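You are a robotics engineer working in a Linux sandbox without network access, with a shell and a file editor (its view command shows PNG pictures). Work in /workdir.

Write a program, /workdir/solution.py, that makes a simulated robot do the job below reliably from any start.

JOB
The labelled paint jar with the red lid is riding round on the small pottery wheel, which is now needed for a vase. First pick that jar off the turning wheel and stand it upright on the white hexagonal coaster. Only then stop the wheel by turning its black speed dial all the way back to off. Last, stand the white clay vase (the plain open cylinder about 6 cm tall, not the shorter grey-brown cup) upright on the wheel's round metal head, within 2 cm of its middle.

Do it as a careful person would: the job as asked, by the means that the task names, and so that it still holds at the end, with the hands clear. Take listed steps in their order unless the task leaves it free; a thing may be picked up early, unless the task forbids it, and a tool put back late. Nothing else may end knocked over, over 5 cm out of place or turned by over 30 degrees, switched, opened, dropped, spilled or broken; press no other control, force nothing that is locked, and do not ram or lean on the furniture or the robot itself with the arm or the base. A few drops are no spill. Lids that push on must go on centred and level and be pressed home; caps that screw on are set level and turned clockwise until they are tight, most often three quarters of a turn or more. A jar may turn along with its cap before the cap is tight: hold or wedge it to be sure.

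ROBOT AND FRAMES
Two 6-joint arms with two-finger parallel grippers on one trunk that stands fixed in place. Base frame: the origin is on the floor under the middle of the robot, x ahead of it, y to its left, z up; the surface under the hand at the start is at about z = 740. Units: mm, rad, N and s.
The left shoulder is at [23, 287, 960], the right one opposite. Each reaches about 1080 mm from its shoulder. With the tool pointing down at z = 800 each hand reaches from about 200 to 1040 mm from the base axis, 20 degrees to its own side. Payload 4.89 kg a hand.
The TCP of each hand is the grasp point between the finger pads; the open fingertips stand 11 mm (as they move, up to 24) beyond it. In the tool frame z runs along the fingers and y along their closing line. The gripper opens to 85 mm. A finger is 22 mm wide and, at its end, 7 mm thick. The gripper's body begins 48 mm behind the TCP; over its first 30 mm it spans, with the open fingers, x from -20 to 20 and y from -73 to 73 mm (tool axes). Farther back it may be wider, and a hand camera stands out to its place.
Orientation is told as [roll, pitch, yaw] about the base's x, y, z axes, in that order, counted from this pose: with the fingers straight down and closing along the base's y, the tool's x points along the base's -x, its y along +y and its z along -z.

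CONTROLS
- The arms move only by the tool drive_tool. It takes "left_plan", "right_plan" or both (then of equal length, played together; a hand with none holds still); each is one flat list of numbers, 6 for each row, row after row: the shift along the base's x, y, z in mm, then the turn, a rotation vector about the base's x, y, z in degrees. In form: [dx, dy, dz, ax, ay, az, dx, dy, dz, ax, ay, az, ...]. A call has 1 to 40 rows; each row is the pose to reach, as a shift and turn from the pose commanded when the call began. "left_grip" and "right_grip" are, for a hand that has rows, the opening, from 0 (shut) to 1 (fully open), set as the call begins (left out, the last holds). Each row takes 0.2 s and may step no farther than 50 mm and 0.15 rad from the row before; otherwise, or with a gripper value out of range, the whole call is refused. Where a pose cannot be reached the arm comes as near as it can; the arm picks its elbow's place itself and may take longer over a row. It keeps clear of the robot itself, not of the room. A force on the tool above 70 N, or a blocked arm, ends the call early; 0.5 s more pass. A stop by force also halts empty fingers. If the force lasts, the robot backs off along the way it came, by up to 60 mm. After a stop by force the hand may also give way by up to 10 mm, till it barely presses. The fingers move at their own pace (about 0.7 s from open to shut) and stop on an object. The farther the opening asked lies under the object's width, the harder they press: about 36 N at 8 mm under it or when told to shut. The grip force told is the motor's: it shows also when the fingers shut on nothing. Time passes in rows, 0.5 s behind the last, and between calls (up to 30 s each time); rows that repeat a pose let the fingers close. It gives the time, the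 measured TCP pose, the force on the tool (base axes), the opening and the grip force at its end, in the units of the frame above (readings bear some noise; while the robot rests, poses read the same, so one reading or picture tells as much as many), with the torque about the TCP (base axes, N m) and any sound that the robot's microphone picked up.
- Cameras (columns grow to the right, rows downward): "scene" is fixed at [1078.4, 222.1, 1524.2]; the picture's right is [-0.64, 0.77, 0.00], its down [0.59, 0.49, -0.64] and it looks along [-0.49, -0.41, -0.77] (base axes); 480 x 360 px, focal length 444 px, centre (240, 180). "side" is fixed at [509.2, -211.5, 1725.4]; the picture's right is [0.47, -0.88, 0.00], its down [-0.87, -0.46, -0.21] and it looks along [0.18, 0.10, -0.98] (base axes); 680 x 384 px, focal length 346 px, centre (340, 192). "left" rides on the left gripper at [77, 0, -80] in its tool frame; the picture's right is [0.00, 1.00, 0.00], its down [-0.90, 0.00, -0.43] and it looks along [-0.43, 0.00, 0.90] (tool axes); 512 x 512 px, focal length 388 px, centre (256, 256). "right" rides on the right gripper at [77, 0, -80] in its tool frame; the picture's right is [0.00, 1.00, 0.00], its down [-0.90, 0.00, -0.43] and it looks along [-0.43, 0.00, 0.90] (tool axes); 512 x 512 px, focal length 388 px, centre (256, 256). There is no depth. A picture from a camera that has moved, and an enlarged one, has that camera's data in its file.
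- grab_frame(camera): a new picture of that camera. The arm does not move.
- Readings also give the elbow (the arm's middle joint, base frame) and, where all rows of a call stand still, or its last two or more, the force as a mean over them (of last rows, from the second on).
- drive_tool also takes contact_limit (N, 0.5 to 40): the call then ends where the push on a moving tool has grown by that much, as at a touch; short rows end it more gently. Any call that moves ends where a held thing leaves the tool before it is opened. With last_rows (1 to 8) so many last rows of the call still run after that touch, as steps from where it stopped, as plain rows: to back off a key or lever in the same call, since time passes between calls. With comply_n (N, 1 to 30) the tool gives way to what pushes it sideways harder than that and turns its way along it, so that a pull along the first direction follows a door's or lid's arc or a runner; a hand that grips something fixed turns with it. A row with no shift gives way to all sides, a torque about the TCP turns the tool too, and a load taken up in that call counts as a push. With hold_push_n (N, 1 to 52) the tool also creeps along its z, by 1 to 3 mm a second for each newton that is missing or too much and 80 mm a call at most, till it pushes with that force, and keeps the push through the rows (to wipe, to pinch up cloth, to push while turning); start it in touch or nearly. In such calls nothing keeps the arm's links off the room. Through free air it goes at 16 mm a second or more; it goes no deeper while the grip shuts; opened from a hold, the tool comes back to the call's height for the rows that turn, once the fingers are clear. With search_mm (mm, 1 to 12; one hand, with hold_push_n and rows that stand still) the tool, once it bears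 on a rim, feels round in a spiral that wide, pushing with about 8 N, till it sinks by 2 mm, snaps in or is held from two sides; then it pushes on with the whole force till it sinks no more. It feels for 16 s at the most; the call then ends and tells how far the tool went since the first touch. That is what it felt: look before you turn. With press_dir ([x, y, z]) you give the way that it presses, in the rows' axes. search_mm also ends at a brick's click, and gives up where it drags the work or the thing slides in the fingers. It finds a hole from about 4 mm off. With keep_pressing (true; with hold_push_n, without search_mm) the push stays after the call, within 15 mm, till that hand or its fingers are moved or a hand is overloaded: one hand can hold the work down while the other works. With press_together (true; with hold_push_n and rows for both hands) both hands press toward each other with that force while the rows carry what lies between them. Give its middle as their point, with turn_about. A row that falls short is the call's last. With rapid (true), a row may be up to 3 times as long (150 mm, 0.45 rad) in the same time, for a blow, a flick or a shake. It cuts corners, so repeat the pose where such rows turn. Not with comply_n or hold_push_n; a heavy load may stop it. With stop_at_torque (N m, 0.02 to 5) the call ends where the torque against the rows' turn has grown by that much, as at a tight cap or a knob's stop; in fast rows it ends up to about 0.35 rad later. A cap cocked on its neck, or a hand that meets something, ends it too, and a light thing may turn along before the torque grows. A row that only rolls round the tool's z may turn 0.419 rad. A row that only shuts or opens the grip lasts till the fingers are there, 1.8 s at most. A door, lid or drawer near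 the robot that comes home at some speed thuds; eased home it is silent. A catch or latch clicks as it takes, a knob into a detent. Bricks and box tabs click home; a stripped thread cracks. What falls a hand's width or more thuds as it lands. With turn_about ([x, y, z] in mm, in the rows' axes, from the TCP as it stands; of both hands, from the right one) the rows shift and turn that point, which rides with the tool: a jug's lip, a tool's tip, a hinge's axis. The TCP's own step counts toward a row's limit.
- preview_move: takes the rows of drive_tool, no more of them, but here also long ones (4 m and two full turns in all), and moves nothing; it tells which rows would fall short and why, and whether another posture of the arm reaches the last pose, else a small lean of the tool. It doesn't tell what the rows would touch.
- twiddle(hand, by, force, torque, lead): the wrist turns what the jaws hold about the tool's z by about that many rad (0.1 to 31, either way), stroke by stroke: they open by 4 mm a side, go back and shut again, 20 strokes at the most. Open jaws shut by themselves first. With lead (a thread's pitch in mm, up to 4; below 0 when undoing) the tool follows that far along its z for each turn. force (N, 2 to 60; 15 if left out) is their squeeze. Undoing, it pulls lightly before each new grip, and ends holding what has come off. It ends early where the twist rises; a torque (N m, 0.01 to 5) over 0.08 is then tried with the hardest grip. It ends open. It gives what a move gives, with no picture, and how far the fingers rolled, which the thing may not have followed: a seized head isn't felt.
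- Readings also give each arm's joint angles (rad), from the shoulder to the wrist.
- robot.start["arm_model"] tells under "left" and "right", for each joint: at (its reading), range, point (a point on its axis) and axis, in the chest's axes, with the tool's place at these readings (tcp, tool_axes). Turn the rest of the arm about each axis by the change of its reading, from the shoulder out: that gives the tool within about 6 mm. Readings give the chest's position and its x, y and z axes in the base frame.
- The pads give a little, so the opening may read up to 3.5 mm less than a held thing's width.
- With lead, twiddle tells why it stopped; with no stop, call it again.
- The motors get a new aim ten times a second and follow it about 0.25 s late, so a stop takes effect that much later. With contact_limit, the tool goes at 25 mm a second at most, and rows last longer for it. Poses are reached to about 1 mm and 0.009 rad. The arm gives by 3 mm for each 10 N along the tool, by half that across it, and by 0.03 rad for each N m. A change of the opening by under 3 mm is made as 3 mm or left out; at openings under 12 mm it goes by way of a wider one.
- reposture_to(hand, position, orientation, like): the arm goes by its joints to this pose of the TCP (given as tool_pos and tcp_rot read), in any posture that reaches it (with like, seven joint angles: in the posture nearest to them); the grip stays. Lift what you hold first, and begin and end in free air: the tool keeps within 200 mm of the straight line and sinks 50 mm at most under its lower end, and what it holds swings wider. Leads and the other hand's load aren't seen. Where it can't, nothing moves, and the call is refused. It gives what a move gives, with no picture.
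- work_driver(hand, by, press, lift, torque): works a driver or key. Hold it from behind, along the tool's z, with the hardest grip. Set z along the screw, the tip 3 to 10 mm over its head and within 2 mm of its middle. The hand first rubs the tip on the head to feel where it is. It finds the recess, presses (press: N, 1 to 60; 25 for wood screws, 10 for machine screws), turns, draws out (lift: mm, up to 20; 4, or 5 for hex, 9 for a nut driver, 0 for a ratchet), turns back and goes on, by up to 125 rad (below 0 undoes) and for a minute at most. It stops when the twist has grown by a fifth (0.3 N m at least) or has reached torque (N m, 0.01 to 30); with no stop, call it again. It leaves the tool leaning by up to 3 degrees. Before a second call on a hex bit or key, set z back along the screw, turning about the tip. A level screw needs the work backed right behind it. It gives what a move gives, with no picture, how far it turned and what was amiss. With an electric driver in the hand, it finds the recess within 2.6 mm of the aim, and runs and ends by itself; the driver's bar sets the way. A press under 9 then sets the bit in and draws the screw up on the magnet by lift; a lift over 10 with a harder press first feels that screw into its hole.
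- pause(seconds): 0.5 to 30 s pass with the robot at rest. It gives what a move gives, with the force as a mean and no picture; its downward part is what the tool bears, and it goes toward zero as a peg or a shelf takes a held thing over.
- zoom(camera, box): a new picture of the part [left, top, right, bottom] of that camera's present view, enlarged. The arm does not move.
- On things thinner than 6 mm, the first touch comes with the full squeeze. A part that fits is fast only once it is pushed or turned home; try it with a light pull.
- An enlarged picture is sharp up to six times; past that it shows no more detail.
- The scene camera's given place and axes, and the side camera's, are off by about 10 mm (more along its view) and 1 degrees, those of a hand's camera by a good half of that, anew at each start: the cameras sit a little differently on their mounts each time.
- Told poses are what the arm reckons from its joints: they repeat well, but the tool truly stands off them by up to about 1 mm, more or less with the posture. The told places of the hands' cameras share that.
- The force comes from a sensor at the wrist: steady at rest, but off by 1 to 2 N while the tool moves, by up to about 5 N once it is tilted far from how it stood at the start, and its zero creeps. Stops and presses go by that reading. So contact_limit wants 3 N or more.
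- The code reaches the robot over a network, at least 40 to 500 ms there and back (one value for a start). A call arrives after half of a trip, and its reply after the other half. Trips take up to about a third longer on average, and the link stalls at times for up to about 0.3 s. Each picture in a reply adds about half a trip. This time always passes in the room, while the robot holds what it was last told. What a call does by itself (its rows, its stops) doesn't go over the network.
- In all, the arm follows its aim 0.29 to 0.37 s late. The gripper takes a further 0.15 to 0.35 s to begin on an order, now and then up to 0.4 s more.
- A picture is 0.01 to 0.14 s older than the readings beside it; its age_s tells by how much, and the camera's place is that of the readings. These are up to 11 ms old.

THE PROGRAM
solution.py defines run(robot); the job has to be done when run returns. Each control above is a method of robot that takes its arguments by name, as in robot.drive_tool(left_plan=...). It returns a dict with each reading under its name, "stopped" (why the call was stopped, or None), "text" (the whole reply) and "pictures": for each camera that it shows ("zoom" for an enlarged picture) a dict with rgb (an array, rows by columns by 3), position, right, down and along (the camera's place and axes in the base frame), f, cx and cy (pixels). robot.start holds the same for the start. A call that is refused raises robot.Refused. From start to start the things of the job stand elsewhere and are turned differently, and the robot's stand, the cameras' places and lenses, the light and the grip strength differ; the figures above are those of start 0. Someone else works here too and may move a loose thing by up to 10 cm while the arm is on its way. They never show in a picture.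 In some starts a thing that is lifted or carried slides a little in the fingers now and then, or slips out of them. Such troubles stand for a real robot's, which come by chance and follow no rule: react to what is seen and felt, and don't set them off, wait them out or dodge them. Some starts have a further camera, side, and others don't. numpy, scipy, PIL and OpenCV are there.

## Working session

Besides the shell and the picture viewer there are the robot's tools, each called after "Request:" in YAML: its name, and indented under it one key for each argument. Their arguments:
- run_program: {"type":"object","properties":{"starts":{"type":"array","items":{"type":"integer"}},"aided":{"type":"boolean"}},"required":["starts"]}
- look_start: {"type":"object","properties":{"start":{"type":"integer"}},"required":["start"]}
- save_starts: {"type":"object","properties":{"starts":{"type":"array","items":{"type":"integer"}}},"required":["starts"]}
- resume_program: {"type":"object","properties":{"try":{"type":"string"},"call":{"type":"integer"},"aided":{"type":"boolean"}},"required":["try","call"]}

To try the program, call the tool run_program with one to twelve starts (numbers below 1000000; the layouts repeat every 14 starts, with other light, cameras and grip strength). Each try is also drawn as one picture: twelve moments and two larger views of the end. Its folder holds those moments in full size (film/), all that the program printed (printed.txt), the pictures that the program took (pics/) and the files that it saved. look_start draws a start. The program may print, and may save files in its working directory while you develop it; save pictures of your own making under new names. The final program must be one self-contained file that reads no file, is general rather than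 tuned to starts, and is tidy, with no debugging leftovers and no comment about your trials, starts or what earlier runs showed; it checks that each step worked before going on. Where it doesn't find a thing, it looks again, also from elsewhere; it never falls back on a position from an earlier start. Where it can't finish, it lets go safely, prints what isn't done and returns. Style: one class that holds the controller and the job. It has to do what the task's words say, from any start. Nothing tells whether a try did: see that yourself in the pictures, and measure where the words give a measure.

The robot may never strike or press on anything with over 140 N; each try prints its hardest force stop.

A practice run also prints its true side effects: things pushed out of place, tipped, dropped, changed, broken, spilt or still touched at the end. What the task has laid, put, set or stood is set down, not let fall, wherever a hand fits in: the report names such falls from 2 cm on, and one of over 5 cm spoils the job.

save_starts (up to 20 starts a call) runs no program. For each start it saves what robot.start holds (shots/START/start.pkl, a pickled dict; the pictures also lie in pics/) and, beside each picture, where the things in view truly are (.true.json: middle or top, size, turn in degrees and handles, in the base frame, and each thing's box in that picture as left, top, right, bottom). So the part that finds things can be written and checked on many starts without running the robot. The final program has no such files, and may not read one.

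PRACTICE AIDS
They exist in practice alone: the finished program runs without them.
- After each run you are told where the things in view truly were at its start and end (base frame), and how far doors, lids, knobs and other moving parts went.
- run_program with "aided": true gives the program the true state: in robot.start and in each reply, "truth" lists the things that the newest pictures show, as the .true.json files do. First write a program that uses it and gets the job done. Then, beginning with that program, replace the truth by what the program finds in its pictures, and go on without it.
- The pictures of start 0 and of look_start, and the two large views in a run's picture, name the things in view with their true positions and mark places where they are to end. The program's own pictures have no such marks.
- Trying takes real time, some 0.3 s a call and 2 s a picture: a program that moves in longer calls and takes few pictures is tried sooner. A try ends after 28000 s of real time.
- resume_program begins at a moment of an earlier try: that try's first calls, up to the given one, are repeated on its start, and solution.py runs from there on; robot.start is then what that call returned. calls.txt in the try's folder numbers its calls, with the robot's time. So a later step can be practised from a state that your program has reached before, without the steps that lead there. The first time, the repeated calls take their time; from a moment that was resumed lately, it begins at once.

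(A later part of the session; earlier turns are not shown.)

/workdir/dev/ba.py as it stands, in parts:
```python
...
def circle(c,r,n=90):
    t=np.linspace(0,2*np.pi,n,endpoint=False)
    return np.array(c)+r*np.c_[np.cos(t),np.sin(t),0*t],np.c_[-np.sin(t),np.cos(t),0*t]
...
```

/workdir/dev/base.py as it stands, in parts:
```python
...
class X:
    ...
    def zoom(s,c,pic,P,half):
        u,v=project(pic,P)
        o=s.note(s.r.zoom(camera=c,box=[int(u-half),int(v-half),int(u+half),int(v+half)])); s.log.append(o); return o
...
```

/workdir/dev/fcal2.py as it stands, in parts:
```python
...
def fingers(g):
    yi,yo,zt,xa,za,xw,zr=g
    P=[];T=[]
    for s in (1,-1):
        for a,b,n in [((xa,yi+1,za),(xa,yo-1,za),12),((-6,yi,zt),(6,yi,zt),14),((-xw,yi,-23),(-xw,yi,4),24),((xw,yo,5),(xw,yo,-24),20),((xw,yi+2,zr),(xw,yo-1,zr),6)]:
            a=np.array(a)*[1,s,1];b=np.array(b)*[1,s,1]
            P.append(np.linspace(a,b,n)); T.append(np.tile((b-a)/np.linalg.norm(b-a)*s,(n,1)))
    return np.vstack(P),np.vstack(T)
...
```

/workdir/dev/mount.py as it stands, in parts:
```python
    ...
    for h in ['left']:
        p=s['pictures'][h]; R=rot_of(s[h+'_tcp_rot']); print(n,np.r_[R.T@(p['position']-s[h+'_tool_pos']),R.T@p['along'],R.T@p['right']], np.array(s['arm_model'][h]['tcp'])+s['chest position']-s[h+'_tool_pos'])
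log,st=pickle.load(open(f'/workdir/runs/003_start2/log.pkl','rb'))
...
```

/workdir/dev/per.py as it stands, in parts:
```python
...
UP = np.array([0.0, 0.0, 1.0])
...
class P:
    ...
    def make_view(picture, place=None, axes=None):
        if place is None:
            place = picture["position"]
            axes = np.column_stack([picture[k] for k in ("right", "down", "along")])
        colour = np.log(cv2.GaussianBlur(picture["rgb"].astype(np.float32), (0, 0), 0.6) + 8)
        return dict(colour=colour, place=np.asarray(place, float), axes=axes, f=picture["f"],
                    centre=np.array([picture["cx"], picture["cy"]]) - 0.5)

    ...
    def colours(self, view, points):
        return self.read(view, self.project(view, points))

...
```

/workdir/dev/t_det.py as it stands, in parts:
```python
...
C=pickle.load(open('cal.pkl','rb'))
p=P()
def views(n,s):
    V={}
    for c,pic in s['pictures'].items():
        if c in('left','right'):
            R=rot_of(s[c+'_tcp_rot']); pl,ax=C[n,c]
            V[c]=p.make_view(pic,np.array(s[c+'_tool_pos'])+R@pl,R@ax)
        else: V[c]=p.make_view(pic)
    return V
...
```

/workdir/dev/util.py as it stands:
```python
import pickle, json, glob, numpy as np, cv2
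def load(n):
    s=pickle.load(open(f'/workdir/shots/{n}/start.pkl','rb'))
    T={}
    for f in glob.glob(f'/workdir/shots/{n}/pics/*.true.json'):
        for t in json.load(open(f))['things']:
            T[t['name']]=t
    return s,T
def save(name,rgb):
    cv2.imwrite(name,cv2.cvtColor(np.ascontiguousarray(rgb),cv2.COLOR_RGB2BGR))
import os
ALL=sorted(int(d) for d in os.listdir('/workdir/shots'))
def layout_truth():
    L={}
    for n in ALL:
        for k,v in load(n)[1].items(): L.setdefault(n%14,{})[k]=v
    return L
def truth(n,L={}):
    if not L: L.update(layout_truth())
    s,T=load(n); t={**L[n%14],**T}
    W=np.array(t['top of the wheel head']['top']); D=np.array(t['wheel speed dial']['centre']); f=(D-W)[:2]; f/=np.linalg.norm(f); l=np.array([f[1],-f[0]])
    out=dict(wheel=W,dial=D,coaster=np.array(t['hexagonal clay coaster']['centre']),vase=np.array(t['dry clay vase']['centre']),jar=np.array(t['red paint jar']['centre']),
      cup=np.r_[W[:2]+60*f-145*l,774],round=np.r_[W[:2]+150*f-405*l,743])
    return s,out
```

View /workdir/dev/m.png

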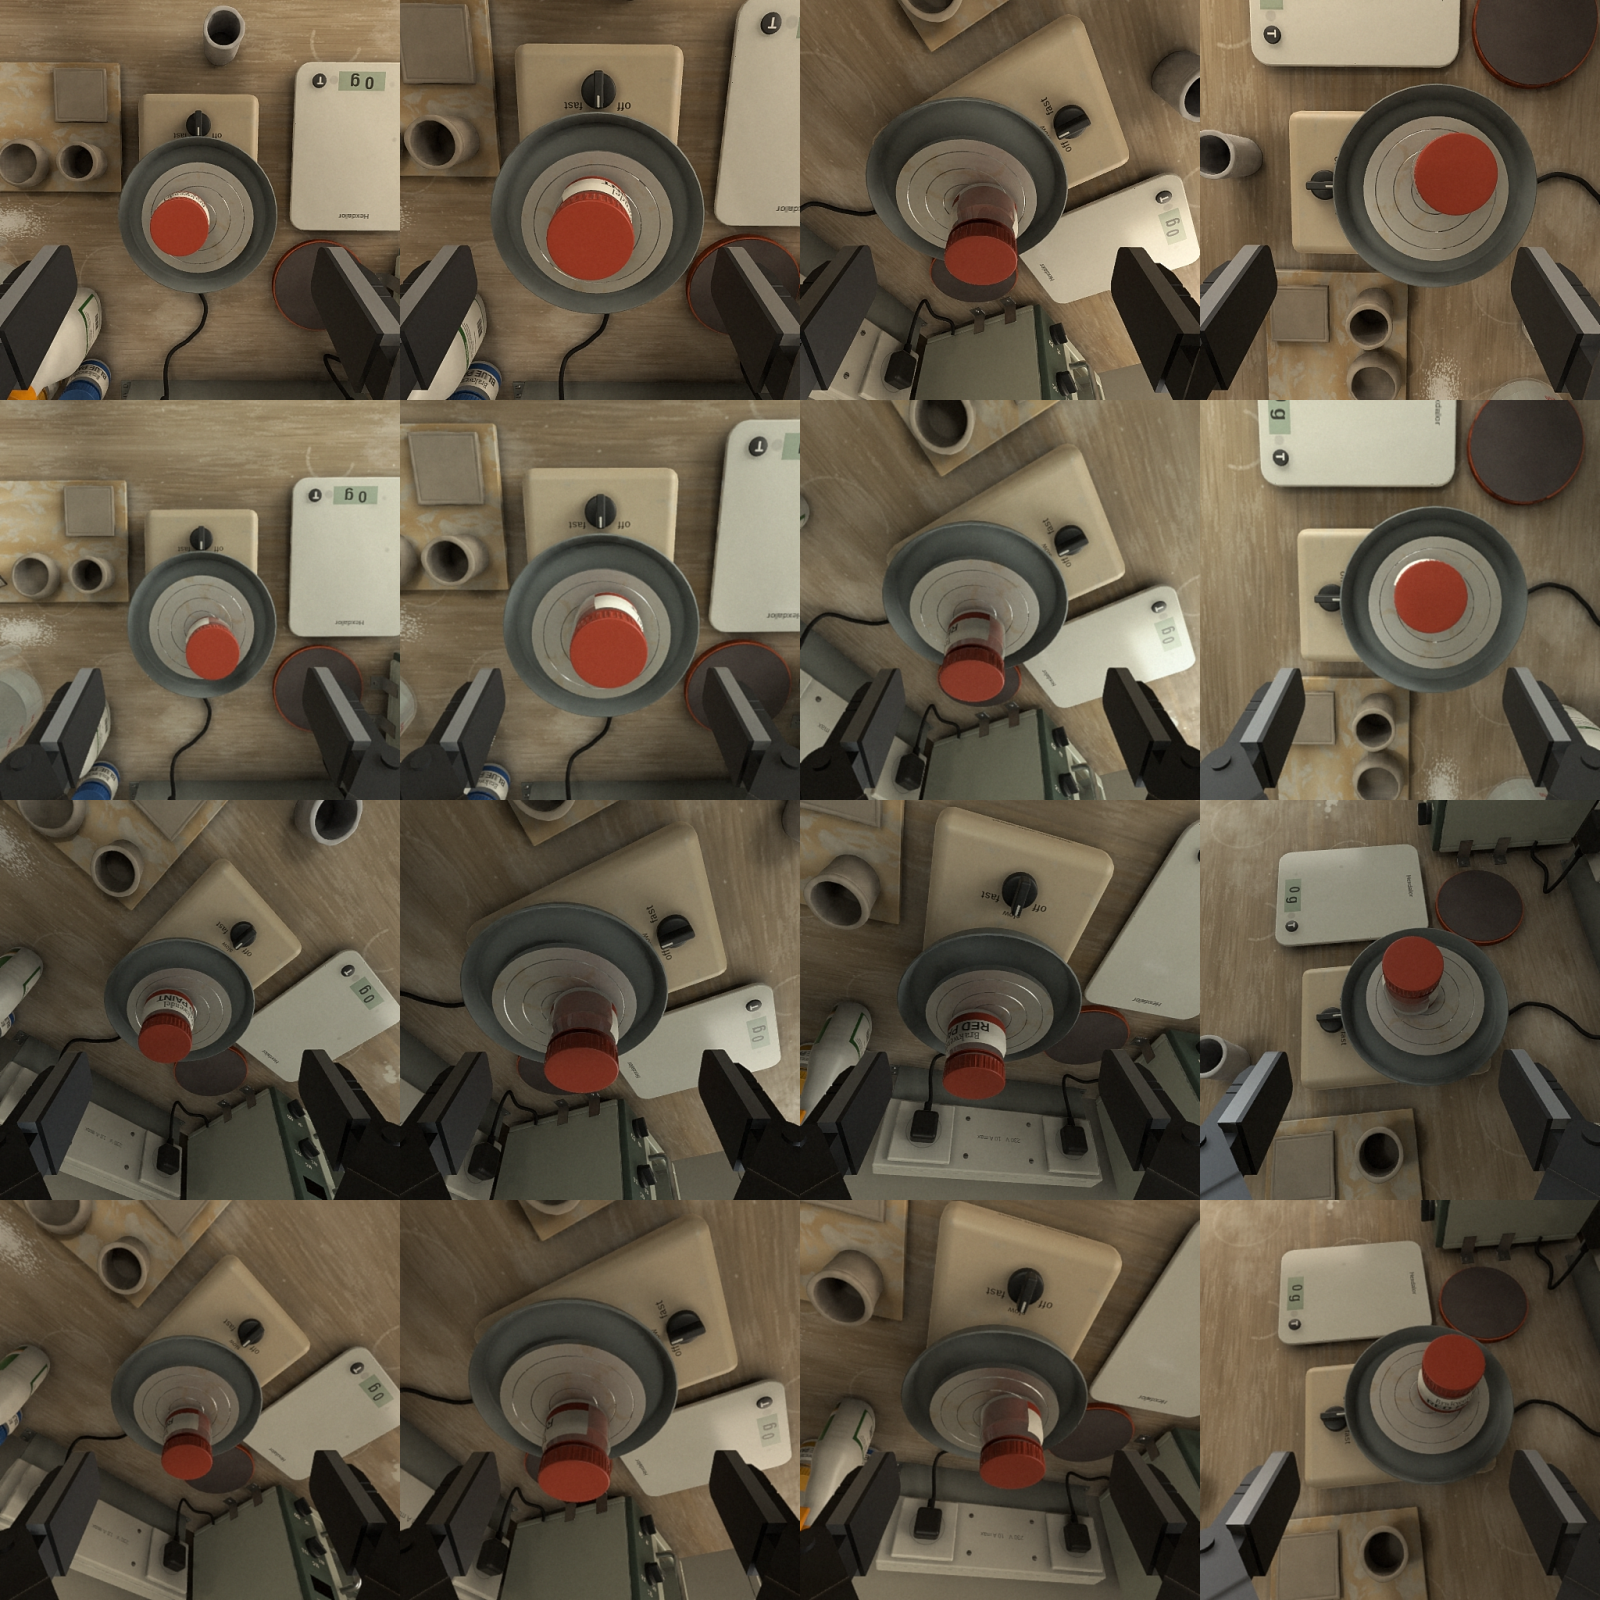

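```bash
cd /workdir/dev; python - <<'E'
from t_det import *
np.set_printoptions(suppress=True,precision=2,linewidth=170)
for n in [2,5,10,4]:
    log,st=pickle.load(open(f'/workdir/runs/003_start{n}/log.pkl','rb'))
    s,t=truth(n); W=t['wheel']; f=(t['dial']-W)*[1,1,0]/105; l=np.cross(f,UP)
    pts=np.array([W*[1,1,0]+130*f+a*l+786*UP for a in(-50,-40,40,50)])
    h=[o['hand'] for o in log if 'pose' in o][0]
    print(n,'start median',np.median(p.make_view(st['pictures'][h])['colour'].reshape(-1,3),0))
    for o in log:
        if 'pose' in o and o['hand']==h:
            P_,R=o['pose']; pl,ax=C[n,h]; v=p.make_view(o['pictures'][h],P_+R@pl,R@ax)
            print('   base',np.nanmean(p.colours(v,pts),0),'median',np.median(v['colour'].reshape(-1,3),0))
s,t=truth(34)
save('m.png',np.hstack([s['pictures']['right']['rgb'],np.clip((s['pictures']['right']['rgb']/255.)**.5*255,0,255).astype(np.uint8)]))
E
```

```text
2 start median [5.   4.83 4.56]
   base [5.03 4.88 4.61] median [4.78 4.6  4.33]
   base [5.05 4.91 4.64] median [4.67 4.46 4.2 ]
   base [5.25 5.11 4.84] median [4.85 4.68 4.45]
   base [5.16 5.02 4.77] median [4.67 4.5  4.24]
   base [5.15 5.02 4.76] median [4.75 4.55 4.29]
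   base [5.12 4.98 4.7 ] median [4.82 4.62 4.36]
   base [5.16 5.02 4.76] median [4.8  4.6  4.33]
   base [5.2  5.07 4.81] median [4.71 4.52 4.27]
   base [5.14 5.   4.74] median [4.76 4.57 4.3 ]
   base [5.08 4.95 4.68] median [4.69 4.5  4.24]
5 start median [4.95 4.83 4.59]
   base [5.12 5.04 4.81] median [4.87 4.76 4.53]
   base [5.15 5.08 4.85] median [4.8  4.66 4.42]
   base [5.23 5.15 4.93] median [4.85 4.75 4.55]
   base [5.2  5.13 4.93] median [4.74 4.63 4.42]
   base [5.22 5.15 4.94] median [4.86 4.74 4.51]
   base [5.17 5.09 4.88] median [4.88 4.75 4.52]
   base [5.21 5.14 4.93] median [4.85 4.72 4.5 ]
   base [5.24 5.16 4.95] median [4.78 4.67 4.44]
   base [5.21 5.13 4.92] median [4.83 4.71 4.51]
   base [5.12 5.05 4.83] median [4.77 4.65 4.42]
10 start median [4.71 4.61 4.42]
   base [4.97 4.88 4.65] median [4.46 4.36 4.15]
   base [5.02 4.93 4.72] median [4.43 4.33 4.13]
   base [4.95 4.86 4.64] median [4.43 4.32 4.12]
   base [4.98 4.88 4.65] median [4.47 4.37 4.17]
   base [5.02 4.92 4.7 ] median [4.49 4.38 4.17]
   base [4.95 4.86 4.64] median [4.48 4.36 4.16]
   base [4.11 4.04 3.83] median [4.46 4.35 4.16]
4 start median [4.74 4.59 4.35]
   base [5.03 4.89 4.63] median [4.57 4.44 4.21]
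   base [5.04 4.91 4.66] median [4.52 4.38 4.16]
   base [5.03 4.9  4.65] median [4.58 4.43 4.2 ]
   base [5.05 4.92 4.65] median [4.53 4.39 4.15]
   base [4.98 4.85 4.59] median [4.51 4.37 4.13]
   base [5.04 4.91 4.66] median [4.55 4.39 4.16]
   base [4.21 4.09 3.88] median [4.52 4.36 4.15]
```

View /workdir/dev/m.png

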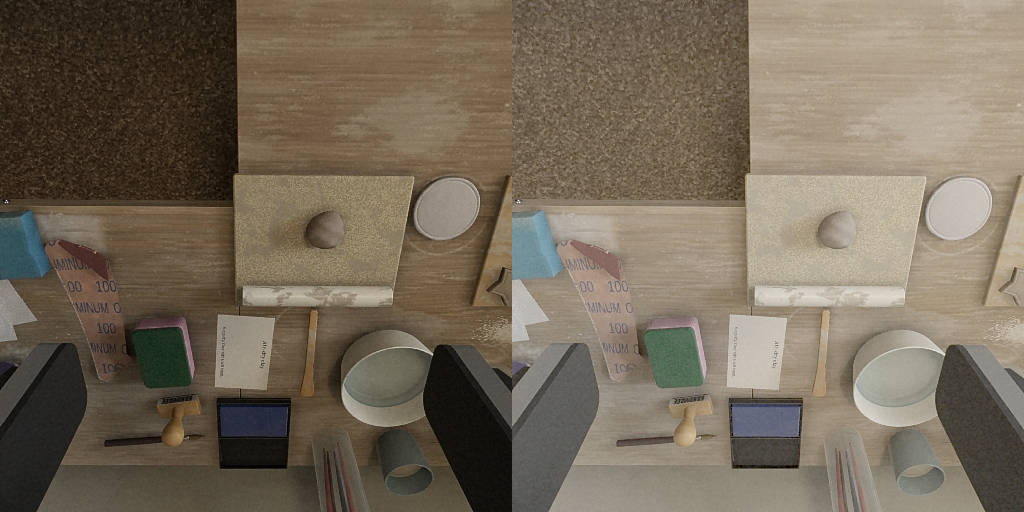

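```bash
cd /workdir/dev; cat > final.py <<'E'
"""Move the paint jar from the turning wheel to the hexagonal coaster, stop the wheel, stand the vase on it.

Lengths are in mm and angles in degrees. A pose is [x, y, z, azimuth, tilt]: the fingers close along a level line
and lean forward from the vertical by the tilt, toward the azimuth. A thing's place is the middle of its top.
"""
import cv2
import numpy as np
from scipy.optimize import least_squares
from scipy.spatial.transform import Rotation

HANDS = ("left", "right")
UP = np.array([0.0, 0.0, 1.0])
FINGERS_DOWN = np.diag([-1.0, 1.0, -1.0])
FULL_OPENING = 85.0
LENS_PLACE = np.array([77.0, 0.0, -80.0])
LENS_AXES = Rotation.from_euler("zy", [90, -25.47], degrees=True).as_matrix()

BENCH = 740.0
CROSSING_HEIGHT = 960.0
SURVEY_HEIGHT = 1030.0
TOP = {"coaster": 747.0, "wheel": 842.0, "dial": 792.0}
HEIGHT = {"jar": 60.0, "vase": 63.0}
RADIUS = {"jar": 27.0, "vase": 24.0, "coaster": 38.0, "wheel": 60.1, "dial": 15.0}
PAN_RADIUS, PAN_TOP = 86.7, 833.5
HOUSING_TOP = 786.0
DIAL_DISTANCE, DIAL_BAR_TOP = 105.0, 805.5
DIAL_OFF = 60.0
GRIP_DEPTH = 20.0
SURE = {"jar": 0.8, "vase": 0.8, "coaster": 0.93, "wheel": 0.7, "dial": 0.6}


class Unfinished(Exception):
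    """A step could not be done."""


def heading(angle):
    angle = np.radians(angle)
    return np.stack([np.cos(angle), np.sin(angle), np.zeros_like(angle)], -1)


def bearing(vector):
    return np.degrees(np.arctan2(vector[..., 1], vector[..., 0]))


def wrap(angle):
    return (angle + 180) % 360 - 180


def apart(a, b):
    return np.linalg.norm((a - b)[..., :2], axis=-1)


def at_height(point, z):
    return np.array([point[0], point[1], z])


def combinations(*values):
    return np.stack(np.meshgrid(*values, indexing="ij"), -1).reshape(-1, len(values)).astype(float)


def grid(centre, half, step):
    side = np.arange(-half, half + step / 2, step)
    return centre + combinations(side, side, [0])


def tool_axes(poses):
    angles = np.asarray(poses)[..., [4, 3]] * [-1, 1]
    return Rotation.from_euler("yz", angles, degrees=True).as_matrix() @ FINGERS_DOWN


def shifted(poses, back=0.0, up=0.0):
    poses = np.array(poses, float)
    poses[..., :3] += up * UP - back * heading(poses[..., 3])
    return poses


class WheelJob:
    def __init__(self, robot):
        self.robot = robot
        self.state = robot.start
        self.arms = {hand: self.measure_arm(hand) for hand in HANDS}
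        self.mounts = {hand: (LENS_PLACE, LENS_AXES, 0.0) for hand in HANDS}
        self.wood = {camera: np.median(self.log_colours(picture), axis=(0, 1))
                     for camera, picture in robot.start["pictures"].items()}
        self.places = {}
        self.hand = None
        self.held = None

    # ---- Reach and clearance ----

    def measure_arm(self, hand):
        model = self.robot.start["arm_model"][hand]
        chest = np.array(self.robot.start["chest position"])
        points, axes, tcp = model["point"] + chest, np.array(model["axis"]), model["tcp"] + chest
        links = np.cross([points[3] - points[1], points[4] - points[3]], axes[1])
        return dict(base=at_height(points[0], points[1, 2]), span=np.linalg.norm(links, axis=1).sum(),
                    offset=(points[5] - points[0]) @ axes[1], wrist=abs((tcp - points[4]) @ axes[5]),
                    tool=np.linalg.norm(np.cross(tcp - points[5], axes[5])))

    def outward(self, hand, point):
        """The azimuth at which the arm stretches straight toward a point."""
        arm = self.arms[hand]
        sine = arm["offset"] / np.maximum(apart(point, arm["base"]), abs(arm["offset"]))
        return bearing(point - arm["base"]) - np.degrees(np.arcsin(sine))

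    def slack(self, hand, poses):
        """How far the poses lie inside the arm's reach."""
        arm = self.arms[hand]
        along = tool_axes(poses)[..., 2]
        wrist = poses[..., :3] - arm["tool"] * along
        across = heading(self.outward(hand, wrist) + 90)
        link = np.cross(along, across)
        link *= arm["wrist"] / np.linalg.norm(link, axis=-1, keepdims=True)
        stretch = np.linalg.norm(wrist - link - arm["offset"] * across - arm["base"], axis=-1)
        return np.minimum(arm["span"] - stretch, apart(wrist, arm["base"]) - 260)

    @staticmethod
    def fingertip(opening):
        return np.sqrt(57.5 ** 2 - (opening / 2 - 5.7) ** 2) - 33

    def hull(self, poses, opening):
        """Points on the outside of the fingers, the gripper and its camera."""
        tip, half = self.fingertip(opening), opening / 2
        edges = [((11, half, tip), (11, half, tip - 37)), ((11, half + 7, tip), (13, half + 14, tip - 7)),
                 ((13, half + 14, tip - 7), (14, half + 32, tip - 48)), ((20, 0, -50), (20, half + 20, -50)),
                 ((20, half + 30, -50), (20, 73, -95)), ((38, 0, -95), (27, 27, -95))]
        points = np.vstack([np.linspace(a, b, 4) for a, b in edges])
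        points = np.vstack([points, points * [-1, 1, 1], np.linspace((40, 15, -95), (86, 15, -84), 4), [(97, 15, -107)]])
        points = np.vstack([points, points * [1, -1, 1]])
        return poses[..., None, :3] + points @ np.swapaxes(tool_axes(poses), -1, -2)

    def clearance(self, poses, opening, but=None):
        """The least gap between the hand and the known things, each taken as an upright cylinder."""
        points = self.hull(poses, opening)
        cylinders = [(place, RADIUS[name], DIAL_BAR_TOP if name == "dial" else place[2])
                     for name, place in self.places.items() if name != but]
        if "dial" in self.places:
            cylinders += [(self.places["wheel"], PAN_RADIUS, PAN_TOP)]
            side = heading(bearing(self.places["dial"] - self.places["wheel"]) + 90)
            if but != "dial":
                cylinders += [(self.places["dial"] + shift * side, 46, HOUSING_TOP) for shift in (-40, 0, 40)]
        gap = points[..., 2] - BENCH
        for centre, radius, top in cylinders:
            beside, above = apart(points, centre) - radius, points[..., 2] - top
            outside = np.hypot(np.maximum(beside, 0), np.maximum(above, 0))
            gap = np.minimum(gap, outside + np.minimum(np.maximum(beside, above), 0))
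        return gap.min(-1)

    def strain(self, hand, stages, opening, but):
        """A cost for each choice of a run of poses: infinite where one is out of reach or touches something."""
        slack = np.min([self.slack(hand, poses) for poses in stages], 0)
        gap = np.min([self.clearance(poses, opening, but) for poses in stages], 0)
        twist = np.abs(wrap(stages[0][:, 3] - self.outward(hand, stages[0][:, :3])))
        cost = stages[0][:, 4] + 0.1 * twist + 0.8 * np.maximum(30 - slack, 0) + 2 * np.maximum(18 - gap, 0)
        return np.where((slack > 6) & (gap > 3) & (twist < 100), cost, np.inf)

    # ---- Motion ----

    def frame(self, hand):
        turn = Rotation.from_euler("xyz", self.state[hand + "_tcp_rot"]).as_matrix()
        return np.array(self.state[hand + "_tool_pos"]), turn @ FINGERS_DOWN

    def pose(self, hand):
        position, axes = self.frame(hand)
        azimuth = wrap(bearing(axes[:, 1]) - 90)
        return np.r_[position, azimuth, np.degrees(np.arctan2(axes[:, 2] @ heading(azimuth), -axes[2, 2]))]

    def opening(self, hand):
        return self.state[hand + "_opening"]

    def send(self, hand, rows, opening=None, **options):
        if opening is not None:
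            options[hand + "_grip"] = float(np.clip(opening / FULL_OPENING, 0, 1))
        self.state = self.robot.drive_tool(**{hand + "_plan": np.ravel(rows).tolist()}, **options)
        return self.state["stopped"]

    def follow(self, hand, poses, **options):
        """Run through the poses, one to a row; gives the reason for a stop, or None."""
        for part in np.array_split(poses, (len(poses) - 1) // 40 + 1):
            position, axes = self.frame(hand)
            turns = Rotation.from_matrix(tool_axes(part) @ axes.T).as_rotvec(degrees=True)
            stopped = self.send(hand, np.hstack([part[:, :3] - position, turns]), **options)
            if stopped:
                return stopped
        return None

    def move(self, hand, goals, step=40.0, **options):
        """Go from goal to goal in straight lines that bend toward the shoulder where the reach runs out."""
        poses, start = [], self.pose(hand)
        for goal in goals:
            way = goal - start
            rows = max(np.linalg.norm(way[:3]) / step, np.linalg.norm(way[3:]) / 7.5)
            if rows > 0.02:
                ramp = np.r_[0.5, np.ones(int(np.ceil(rows)) - 1), 0.5]
                poses.extend(start + way * np.cumsum(ramp)[:, None] / ramp.sum())
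            start = goal
        poses = np.array(poses + [start])
        inward = heading(self.outward(hand, poses[:, :3]) + 180)
        for _ in range(100):
            tight = (self.slack(hand, poses) < 4) & (apart(poses[:, :3], self.arms[hand]["base"]) > 650)
            poses[tight, :3] += 2 * inward[tight]
        return self.follow(hand, poses, **options)

    def travel(self, hand, goal, height=CROSSING_HEIGHT, **options):
        """Rise, cross over and come down to the goal."""
        start = self.pose(hand)
        height = max(height, start[2], goal[2])
        stopped = self.move(hand, [shifted(start, up=height - start[2]), shifted(goal, up=height - goal[2]), goal], **options)
        return not stopped and np.linalg.norm(self.pose(hand)[:3] - goal[:3]) < 5

    def set_opening(self, hand, opening, rows=2):
        self.send(hand, np.zeros((rows, 6)), opening=opening)

    def park(self, hand):
        side = 1 if hand == "left" else -1
        self.travel(hand, np.array([420.0, 480.0 * side, 1090.0, 0.0, 0.0]), opening=FULL_OPENING)

    def use(self, hand):
        """Get the other arm out of this one's way."""
        if hand != self.hand:
            self.park("left" if hand == "right" else "right")
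            self.hand = hand

    # ---- Pictures ----

    @staticmethod
    def log_colours(picture):
        return np.log(cv2.GaussianBlur(picture["rgb"].astype(np.float32), (0, 0), 0.6) + 8)

    def make_view(self, camera, picture):
        view = dict(colours=self.log_colours(picture) - self.wood[camera], f=picture["f"],
                    centre=np.array([picture["cx"], picture["cy"]]) - 0.5)
        if camera not in HANDS:
            axes = np.column_stack([picture[axis] for axis in ("right", "down", "along")])
            return dict(view, place=np.array(picture["position"]), axes=axes)
        position, axes = self.frame(camera)
        lens_place, lens_axes, _ = self.mounts[camera]
        return dict(view, place=position + axes @ lens_place, axes=axes @ lens_axes)

    def take_view(self, camera):
        picture = self.robot.grab_frame(camera=camera)["pictures"][camera]
        if camera in HANDS and self.opening(camera) > FULL_OPENING - 1:
            self.calibrate(camera, picture)
        return self.make_view(camera, picture)

    def take_close_view(self, hand, view, point, half):
        """An enlarged picture round a point of the hand's present view."""
        half = half * view["f"] / np.linalg.norm(point - view["place"])
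        middle = np.clip(self.project(view, point), half, len(view["colours"]) - half)
        box = [int(edge) for edge in np.r_[middle - half, middle + half]]
        return self.make_view(hand, self.robot.zoom(camera=hand, box=box)["pictures"]["zoom"])

    @staticmethod
    def project(view, points):
        local = (points - view["place"]) @ view["axes"]
        return view["centre"] + view["f"] * local[..., :2] / np.maximum(local[..., 2:], 1.0)

    @staticmethod
    def read(view, pixels):
        """Log colours relative to the bench's wood; NaN outside the picture."""
        flat = pixels.reshape(-1, 2).astype(np.float32)
        sheet = np.resize(flat, (len(flat) // 1000 + 1, 1000, 2))
        colours = cv2.remap(view["colours"], sheet, None, cv2.INTER_LINEAR, borderValue=(np.nan,) * 3)
        return colours.reshape(-1, 3)[:len(flat)].reshape(pixels.shape[:-1] + (3,))

    def sample(self, view, centres, offsets):
        return self.read(view, self.project(view, centres[:, None] + offsets))

    @staticmethod
    def vote(contrast, among=True):
        """From -1 to 1: how much of an outline shows the contrast that it should."""
        among = np.broadcast_to(among, contrast.shape)
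        return (np.nan_to_num(np.tanh(contrast)) * among).sum(-1) / np.maximum(among.sum(-1), 1)

    @staticmethod
    def facing(view, centres, normals):
        return (view["place"] - centres) @ normals.T > 0

    def calibrate(self, hand, picture):
        """Find how the camera sits on its mount from the edges of the open fingers."""
        if self.mounts[hand][2] > 0.85:
            return
        edges = [((9.65, 43.8, 9.6), (9.65, 48.4, 9.6), 12), ((-6, 42.8, 11), (6, 42.8, 11), 14),
                 ((-11, 42.8, -23), (-11, 42.8, 4), 24), ((11, 49.45, 5), (11, 49.45, -24), 20),
                 ((11, 44.8, -26.4), (11, 48.4, -26.4), 6)]
        points = np.vstack([np.linspace(a, b, count) for a, b, count in edges])
        tangents = np.vstack([np.tile(np.subtract(b, a), (count, 1)) for a, b, count in edges])
        points, tangents = (np.vstack([half, half * [1, -1, 1]]) for half in (points, tangents))
        view = dict(self.make_view(hand, picture), place=LENS_PLACE, axes=LENS_AXES)

        def mounted(error):
            return dict(view, place=LENS_PLACE + error[:3],
                        axes=LENS_AXES @ Rotation.from_rotvec(error[3:], degrees=True).as_matrix())

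        def outline(error):
            pixels, ahead = self.project(mounted(error), np.array([points, points + 0.1 * tangents]))
            normals = (ahead - pixels)[:, ::-1] * [1, -1]
            return pixels, normals / np.linalg.norm(normals, axis=1, keepdims=True)

        shifts = combinations(*[np.arange(-21, 21.1, 1.5)] * 3)
        pixels, across = self.project(view, points[::2] - shifts[:, None]), 3.5 * outline(np.zeros(6))[1][::2]
        contrast = np.linalg.norm(self.read(view, pixels + across) - self.read(view, pixels - across), axis=-1)
        seen = np.isfinite(contrast)
        votes = self.vote(contrast / 0.5, seen) * (seen.mean(1) > 0.55)
        for _ in range(4):
            shift = shifts[votes.argmax()]
            votes[np.linalg.norm(shifts - shift, axis=1) < 3.5] = 0
            error, quality = self.fit_outline(view, outline, np.r_[shift, 0, 0, 0], np.repeat([6, 0.6], 3))
            if quality > self.mounts[hand][2]:
                self.mounts[hand] = (mounted(error)["place"], mounted(error)["axes"], quality)

    def fit_outline(self, view, outline, guess, spread):
        """Adjust an outline's parameters to the picture's edges; also gives the share of it that lies on them."""
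        values = guess
        for reach in (7, 4, 3, 2):
            pixels, normals = outline(values)
            offsets = np.arange(-reach - 0.5, reach + 0.6, 0.25)
            profile = np.exp(self.read(view, pixels[:, None] + offsets[:, None] * normals[:, None]) / 2)
            contrast = np.nan_to_num(np.linalg.norm(profile[:, 4:] - profile[:, :-4], axis=2))
            edges = pixels + offsets[contrast.argmax(1) + 2, None] * normals
            clear = contrast.max(1) > 0.025

            def misfit(trial):
                return ((outline(trial)[0] - edges) * normals).sum(1)[clear]

            values = least_squares(lambda trial: np.r_[misfit(trial), (trial - guess) / spread], values,
                                   loss="cauchy", f_scale=max(0.5, reach / 5)).x
        seen = np.isfinite(profile).all(axis=(1, 2)).sum()
        return values, (np.abs(misfit(values)) < 1).sum() / max(seen, 0.6 * len(pixels))

    # ---- What the things look like: each score samples a margin inside and outside the thing's outline ----

    def score_jar(self, view, centres, margin):
        def redness(colours):
            red, green, blue = np.moveaxis(colours, -1, 0)
            return np.minimum(red - green, red - 2 * green + blue)

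        out = heading(np.arange(0, 360, 18.0))
        inner = self.sample(view, centres, np.vstack([(25.7 - margin) * out, 10 * out[::4]]))
        outer = self.sample(view, centres, (25.7 + margin) * out)
        near = self.facing(view, centres, out)
        far_edge = self.vote((redness(inner[:, :20]) - redness(outer)) / 0.2, ~near)
        whole_edge = self.vote(np.abs(inner[:, :20] - outer).max(-1) / 0.2)
        return 0.85 * np.minimum(self.vote(redness(inner) / 0.2), far_edge) + 0.15 * whole_edge

    def score_coaster(self, view, centres, margin):
        scores = []
        for turn in np.arange(0, 60, 3 * margin):
            sides = np.repeat(np.arange(0, 360, 60.0), 3) + turn
            out = heading(sides)
            edge = 33.5 * out + np.tile([-13, 0, 13], 6)[:, None] * heading(sides + 90)
            foot = (TOP["coaster"] - BENCH) * self.facing(view, centres, out)[..., None] * UP
            step = self.sample(view, centres, edge - margin * out) - self.sample(view, centres, edge + margin * out - foot)
            scores.append(self.vote(np.minimum(step[..., 2] / 0.12, (step[..., 2] - step[..., 0]) / 0.08)))
        return np.max(scores, 0)

    def score_vase(self, view, centres, margin):
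        out = heading(np.arange(0, 360, 20.0))
        rim = self.sample(view, centres, 20.8 * out)
        hole = self.sample(view, centres, (18.3 - margin) * out)
        outer = self.sample(view, centres, (23.5 + margin) * out)
        ring = self.vote((rim - hole).mean(-1) / 0.15)
        far_edge = self.vote(np.abs(rim - outer).max(-1) / 0.12, ~self.facing(view, centres, out))
        red, _, blue = np.median(np.nan_to_num(rim), axis=1).T
        whiteness = 3.6 * (blue - red) + 0.9 * blue
        return (0.75 * ring + 0.25 * far_edge) * np.clip(whiteness, 0, 1)

    def score_wheel(self, view, centres, margin):
        out = heading(np.arange(0, 360, 10.0))
        head, pan = (self.sample(view, centres, (radius - margin) * out + rise * UP)
                     - self.sample(view, centres, (radius + margin) * out + rise * UP)
                     for radius, rise in ((RADIUS["wheel"], 0), (PAN_RADIUS, PAN_TOP - TOP["wheel"])))
        return 0.6 * self.vote(head[..., 0] / 0.15) + 0.4 * self.vote(np.abs(pan).max(-1) / 0.15)

    def score_dial(self, view, centres, margin):
        out = heading(np.arange(0, 360, 10.0))
        near = self.facing(view, centres, out)
        foot = (TOP["dial"] - HOUSING_TOP) * near[..., None] * UP
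        inner = self.sample(view, centres, (RADIUS["dial"] - margin) * out - foot)
        outer = self.sample(view, centres, (RADIUS["dial"] + margin) * out - foot)
        dark = self.vote(-self.sample(view, centres, 9 * out[::3])[..., 0] / 0.3)
        return 0.8 * self.vote((outer - inner)[..., 0] / 0.5, near | (out @ self.front(centres[0]) > 0)) + 0.2 * dark

    def front(self, point):
        return heading(bearing(point - self.places["wheel"]))

    def search(self, view, name, cells, count=1):
        """The best matches for a thing among the cells, as (score, place)."""
        score = getattr(self, "score_" + name)
        cells = cells[np.isfinite(self.sample(view, cells, 0)[:, 0, 0])]
        if not len(cells):
            return [(0.0, None)]
        scores = np.concatenate([score(view, part, 3.2) for part in np.array_split(cells, len(cells) // 4000 + 1)])
        matches = []
        for _ in range(count):
            peak = cells[scores.argmax()]
            scores[apart(cells, peak) < 35] = -1
            near = grid(peak, 4.5, 0.5)
            rough, sharp = score(view, near, 3.2), score(view, near, 1.5)
            both = rough + sharp
            matches.append((rough.max(), near[both > both.max() - 0.03].mean(0)))
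        return sorted(matches, key=lambda match: -match[0])

    def pointer_angle(self, view, dial):
        """The bearing of the white line on the dial's bar, and how clearly it shows."""
        angles = np.arange(0, 360, 1.0)
        line = np.linspace(5, 12, 8)[:, None, None] * heading(angles)
        centres = grid(at_height(dial, DIAL_BAR_TOP), 1.5, 0.5)
        middle, left, right = (self.sample(view, centres, (line + side * heading(angles + 90)).reshape(-1, 3))[..., 1]
                               for side in (0, 2.2, -2.2))
        contrast = np.nan_to_num(middle - np.maximum(left, right)).reshape(len(centres), len(line), -1).mean(1)
        weights = np.maximum(contrast - 0.85 * contrast.max(), 0).sum(0)
        return bearing(weights @ heading(angles)), contrast.max()
E
cat > t_f1.py <<'E'
from util import *
from final import *
import time
np.set_printoptions(suppress=True,precision=2,linewidth=170)
class R: pass
def job(s):
    r=R(); r.start=s; return WheelJob(r)
if __name__=='__main__':
    print(LENS_AXES.T)
    import kin
    s,t=truth(0); j=job(s); a=kin.Arm(s,'right')
    for q in [[900,-100,880,20,40],[700,200,800,70,10],[500,-300,1000,-40,-15]]:
        q=np.array(q,float); print(j.slack('right',q),a.ik(q[:3],kin.tool(q[3],q[4]))[1],np.abs(tool_axes(q)-kin.tool(q[3],q[4])).max())
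    C=pickle.load(open('cal.pkl','rb')); M={}
    for n in ALL:
        s,t=truth(n); j=job(s)
        for h in HANDS:
            t0=time.time(); j.calibrate(h,s['pictures'][h]); pl,ax,q=j.mounts[h]; M[n,h]=j.mounts[h]
            d=np.linalg.norm(pl-C[n,h][0])
            if q<0.85 or d>0.3: print(n,h,pl-LENS_PLACE,Rotation.from_matrix(LENS_AXES.T@ax).as_rotvec(degrees=True),round(q,2),round(d,2),round(time.time()-t0,2))
    pickle.dump(M,open('mounts.pkl','wb'))
E
python t_f1.py
```

```text
[[ 0.    1.    0.  ]
 [-0.9   0.   -0.43]
 [-0.43  0.    0.9 ]]
161.61210727935293 161.61210727935293 1.1102230246251565e-16
70.39544888556202 70.39544888556202 5.551115123125783e-17
234.46204196182669 336.92121623062906 1.1102230246251565e-16
34 right [-10.1   -0.78  16.69] [ 0.09  0.37 -0.36] 0.97 42.99 0.35
```

```bash
cd /workdir/dev; cat > t_f2.py <<'E'
from t_f1 import *
for n in [2,5,10,4]:
    log,st=pickle.load(open(f'/workdir/runs/003_start{n}/log.pkl','rb'))
    s,t=truth(n); j=job(st)
    for h in HANDS: j.calibrate(h,st['pictures'][h])
    for o in log:
        if 'pose' not in o: continue
        h=o['hand']; j.frame=lambda hand: o['pose']; v=j.make_view(h,o['pictures'][h]); t0=time.time()
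        (sw,W),(sw2,_)=j.search(v,'wheel',grid(t['wheel']+[20,10,0],100,3),2); t1=time.time()
        j.places['wheel']=W
        cells=grid(at_height(W,792),120,2); cells=cells[np.abs(apart(cells,W)-105)<8]
        (sd,D),(sd2,_)=j.search(v,'dial',cells,2)
        ang,c=j.pointer_angle(v,D)
        (sj,J),(sj2,_)=j.search(v,'jar',grid(at_height(W,902),100,3),2)
        (sj3,J3),=j.search(v,'jar',grid(at_height(W,803),250,3),1)
        print(n,f"obl {np.degrees(np.arccos(-v['axes'][2,2])):3.0f} wheel {sw:.2f} {sw2:.2f}",(W-t['wheel'])[:2],f'dial {sd:.2f} {sd2:.2f}',(D-t['dial'])[:2],f'ptr {wrap(ang-bearing(t["wheel"]-t["dial"])):.1f} {c:.2f} jar {sj:.2f} {sj2:.2f} r={apart(J,W):.1f} low {sj3:.2f} t={t1-t0:.2f} {time.time()-t1:.2f}')
E
python t_f2.py
```

```text
2 obl   7 wheel 0.98 0.53 [ 1.07 -1.21] dial 0.91 0.49 [-0.18 -0.96] ptr 0.1 1.15 jar 1.00 0.19 r=15.4 low 0.81 t=0.08 0.25
2 obl  16 wheel 0.99 0.47 [ 0.67 -1.02] dial 0.93 0.49 [ 0.54 -1.21] ptr 0.4 1.20 jar 1.00 0.19 r=14.3 low 0.72 t=0.09 0.20
2 obl  41 wheel 0.83 0.51 [ 0.65 -0.75] dial 0.98 0.48 [ 0.91 -0.25] ptr -0.8 1.37 jar 0.99 0.39 r=10.9 low 0.73 t=0.08 0.19
2 obl  37 wheel 0.84 0.50 [ 0.68 -0.08] dial 0.98 0.65 [ 0.23 -0.26] ptr -0.6 0.97 jar 0.99 0.41 r=16.4 low 0.71 t=0.06 0.15
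2 obl  16 wheel 0.99 0.54 [ 0.25 -0.5 ] dial 0.65 0.55 [86.68 95.87] ptr -85.2 0.01 jar 1.00 0.16 r=15.2 low 0.77 t=0.07 0.15
2 obl   6 wheel 0.99 0.44 [ 0.23 -0.85] dial 0.81 0.51 [-2.33 -0.24] ptr -0.4 1.09 jar 1.00 0.14 r=15.4 low 0.73 t=0.07 0.14
2 obl   6 wheel 0.99 0.52 [ 0.47 -0.71] dial 0.67 0.55 [-1.3  -0.13] ptr -0.6 1.01 jar 1.00 0.16 r=16.2 low 0.77 t=0.06 0.15
2 obl  19 wheel 0.90 0.51 [ 0.15 -0.46] dial 0.97 0.56 [-0.35 -0.21] ptr -0.4 1.21 jar 0.99 0.30 r=15.9 low 0.74 t=0.06 0.16
2 obl   4 wheel 0.99 0.49 [ 1.45 -0.68] dial 0.73 0.45 [-1.8  -0.43] ptr 0.3 1.00 jar 1.00 0.18 r=15.5 low 0.75 t=0.07 0.19
2 obl  17 wheel 0.93 0.55 [ 0.91 -1.5 ] dial 0.96 0.46 [ 1.79 -0.88] ptr -0.4 1.15 jar 0.99 0.21 r=15.8 low 0.76 t=0.06 0.17
2 obl  90 wheel 0.61 0.44 [-0.31 -4.53] dial 0.91 0.45 [0.73 4.27] ptr 79.3 0.01 jar 0.62 0.57 r=25.1 low 0.36 t=0.06 0.17
5 obl   6 wheel 0.99 0.57 [ 1.12 -0.35] dial 0.89 0.51 [ 0.38 -0.6 ] ptr -0.4 0.73 jar 1.00 0.18 r=15.8 low 0.87 t=0.06 0.18
5 obl  16 wheel 0.99 0.51 [-0.02 -0.64] dial 0.97 0.46 [ 1.48 -1.39] ptr 0.4 1.05 jar 1.00 0.17 r=15.0 low 0.75 t=0.06 0.14
5 obl  41 wheel 0.91 0.51 [-1.75  0.  ] dial 0.98 0.44 [ 0.55 -0.3 ] ptr -0.0 1.19 jar 0.99 0.42 r=21.5 low 0.77 t=0.06 0.15
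5 obl  36 wheel 0.83 0.60 [-0.91 -1.11] dial 0.98 0.64 [-0.81  0.14] ptr -2.4 0.68 jar 0.99 0.43 r=20.7 low 0.74 t=0.06 0.15
5 obl  16 wheel 0.91 0.48 [-0.98  0.04] dial 0.62 0.60 [186.21  49.15] ptr 12.0 0.01 jar 1.00 0.22 r=17.0 low 0.79 t=0.06 0.18
5 obl   6 wheel 0.99 0.45 [-0.17 -0.31] dial 0.82 0.48 [-1.32 -0.21] ptr -0.0 0.93 jar 1.00 0.17 r=15.8 low 0.76 t=0.08 0.17
5 obl   6 wheel 0.99 0.41 [-0.75 -0.75] dial 0.69 0.52 [-2.14 -0.82] ptr -0.9 0.75 jar 1.00 0.19 r=15.6 low 0.77 t=0.07 0.17
5 obl  19 wheel 0.86 0.43 [-1.88 -0.95] dial 0.96 0.62 [-1.25 -1.27] ptr 0.2 0.92 jar 0.99 0.32 r=17.3 low 0.76 t=0.06 0.16
5 obl   4 wheel 0.99 0.43 [-0.67 -0.46] dial 0.73 0.50 [-2.67 -1.71] ptr 0.6 0.78 jar 1.00 0.20 r=16.2 low 0.82 t=0.06 0.15
5 obl  16 wheel 0.99 0.54 [ 0.17 -0.41] dial 0.97 0.54 [ 1.07 -0.91] ptr 0.2 0.97 jar 0.99 0.27 r=15.7 low 0.85 t=0.06 0.18
5 obl  90 wheel 0.64 0.46 [ 0.   -0.15] dial 0.90 0.79 [1.96 8.68] ptr 31.2 0.00 jar 0.64 0.59 r=19.3 low 0.56 t=0.06 0.16
10 obl  35 wheel 0.88 0.50 [ 0.86 -1.18] dial 0.98 0.46 [ 0.65 -0.72] ptr -1.1 0.96 jar 0.99 0.38 r=14.2 low 0.74 t=0.06 0.16
10 obl  40 wheel 0.81 0.53 [-0.5 -1.2] dial 0.98 0.62 [-0.3   0.27] ptr -1.2 0.85 jar 0.99 0.43 r=16.9 low 0.71 t=0.06 0.14
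10 obl  40 wheel 0.84 0.53 [ 0.46 -0.88] dial 0.68 0.57 [28.65 11.52] ptr -37.5 0.03 jar 0.96 0.49 r=17.4 low 0.68 t=0.06 0.14
10 obl  45 wheel 0.89 0.51 [-0.43 -0.28] dial 0.98 0.61 [ 0.19 -0.26] ptr -0.3 1.38 jar 0.99 0.43 r=20.6 low 0.76 t=0.06 0.14
10 obl  35 wheel 0.82 0.48 [ 0.53 -1.03] dial 0.98 0.60 [-0.03  0.4 ] ptr -1.3 0.84 jar 0.99 0.37 r=17.1 low 0.77 t=0.05 0.15
10 obl  20 wheel 0.91 0.50 [-0.19 -0.55] dial 0.91 0.49 [-3.69  1.7 ] ptr 5.5 0.73 jar 0.99 0.35 r=16.8 low 0.82 t=0.06 0.16
10 obl  30 wheel 0.91 0.52 [-0.97 -0.83] dial 0.68 0.67 [-2.47  0.17] ptr 6.5 0.57 jar 1.00 0.38 r=13.4 low 0.73 t=0.06 0.14
4 obl  35 wheel 0.83 0.47 [-0.69  0.47] dial 0.98 0.57 [-0.46  0.64] ptr 0.8 0.80 jar 0.99 0.45 r=20.5 low 0.80 t=0.06 0.16
4 obl  41 wheel 0.88 0.51 [-1.44  0.11] dial 0.98 0.61 [-1.19  0.86] ptr -2.1 0.71 jar 0.99 0.48 r=23.8 low 0.78 t=0.06 0.14
4 obl  40 wheel 0.84 0.46 [-0.87 -0.37] dial 0.69 0.68 [32.17 17.18] ptr -53.3 0.02 jar 0.97 0.45 r=14.0 low 0.69 t=0.06 0.16
4 obl  45 wheel 0.81 0.49 [-0.5  2. ] dial 0.98 0.57 [-0.61  0.53] ptr -0.2 1.26 jar 0.99 0.43 r=13.5 low 0.72 t=0.06 0.14
4 obl  35 wheel 0.81 0.51 [-0.94 -0.83] dial 0.98 0.58 [-1.22  0.76] ptr -0.4 0.70 jar 0.99 0.40 r=21.1 low 0.77 t=0.06 0.16
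4 obl  20 wheel 0.90 0.44 [0.13 0.35] dial 0.89 0.58 [-3.22  3.1 ] ptr 4.0 0.68 jar 0.99 0.37 r=16.7 low 0.80 t=0.06 0.16
4 obl  30 wheel 0.89 0.46 [0.   0.64] dial 0.68 0.62 [52.09 22.09] ptr -179.8 0.12 jar 0.99 0.32 r=13.9 low 0.77 t=0.06 0.16
```

```bash
cd /workdir/dev; cat > t_f3.py <<'E'
from t_f1 import *
ims=[]
for n in [5,4]:
    log,st=pickle.load(open(f'/workdir/runs/003_start{n}/log.pkl','rb'))
    s,t=truth(n); j=job(st)
    for h in HANDS: j.calibrate(h,st['pictures'][h])
    for o in [o for o in log if 'pose' in o][:5]:
        h=o['hand']; j.frame=lambda hand: o['pose']; v=j.make_view(h,o['pictures'][h])
        (sj,J),=j.search(v,'jar',grid(at_height(t['wheel'],902),100,3),1)
        tr=[x for x in o['truth'] if x['name']=='red paint jar']
        px=j.project(v,J); k=3
        M=np.array([[k,0,150-k*px[0]],[0,k,190-k*px[1]]]); im=cv2.warpAffine(o['pictures'][h]['rgb'],M,(300,340),flags=cv2.INTER_CUBIC)
        for u in j.project(v,J+25.7*heading(np.arange(0,360,15.))): cv2.circle(im,tuple(int(a) for a in M@np.r_[u,1]),1,(0,255,0),-1)
        for u in j.project(v,J-60*UP+27*heading(np.arange(0,360,15.))): cv2.circle(im,tuple(int(a) for a in M@np.r_[u,1]),1,(0,255,255),-1)
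        print(n,J,tr[0]['centre'] if tr else None,o['pictures'][h].get('age_s'))
        ims.append(im)
save('m.png',np.vstack([np.hstack(ims[:5]),np.hstack(ims[5:])]))
E
python t_f3.py
```

```text
5 [762.97 590.16 902.  ] [759.0, 592.0, 872.0] 0.037
5 [735.82 583.95 902.  ] [734.0, 580.0, 872.0] 0.043
5 [769.57 583.31 902.  ] [765.0, 586.0, 872.0] 0.025
5 [758.83 597.17 902.  ] [753.0, 595.0, 872.0] 0.038
5 [763.05 589.66 902.  ] [762.0, 591.0, 872.0] 0.026
4 [995.6  -81.93 902.  ] [987.0, -74.0, 872.0] 0.103
4 [995.56 -73.72 902.  ] [982.0, -70.0, 872.0] 0.094
4 [961.75 -81.36 902.  ] [962.0, -93.0, 872.0] 0.091
4 [982.6  -71.52 902.  ] [968.0, -71.0, 872.0] 0.103
4 [996.05 -83.55 902.  ] [988.0, -75.0, 872.0] 0.113
```

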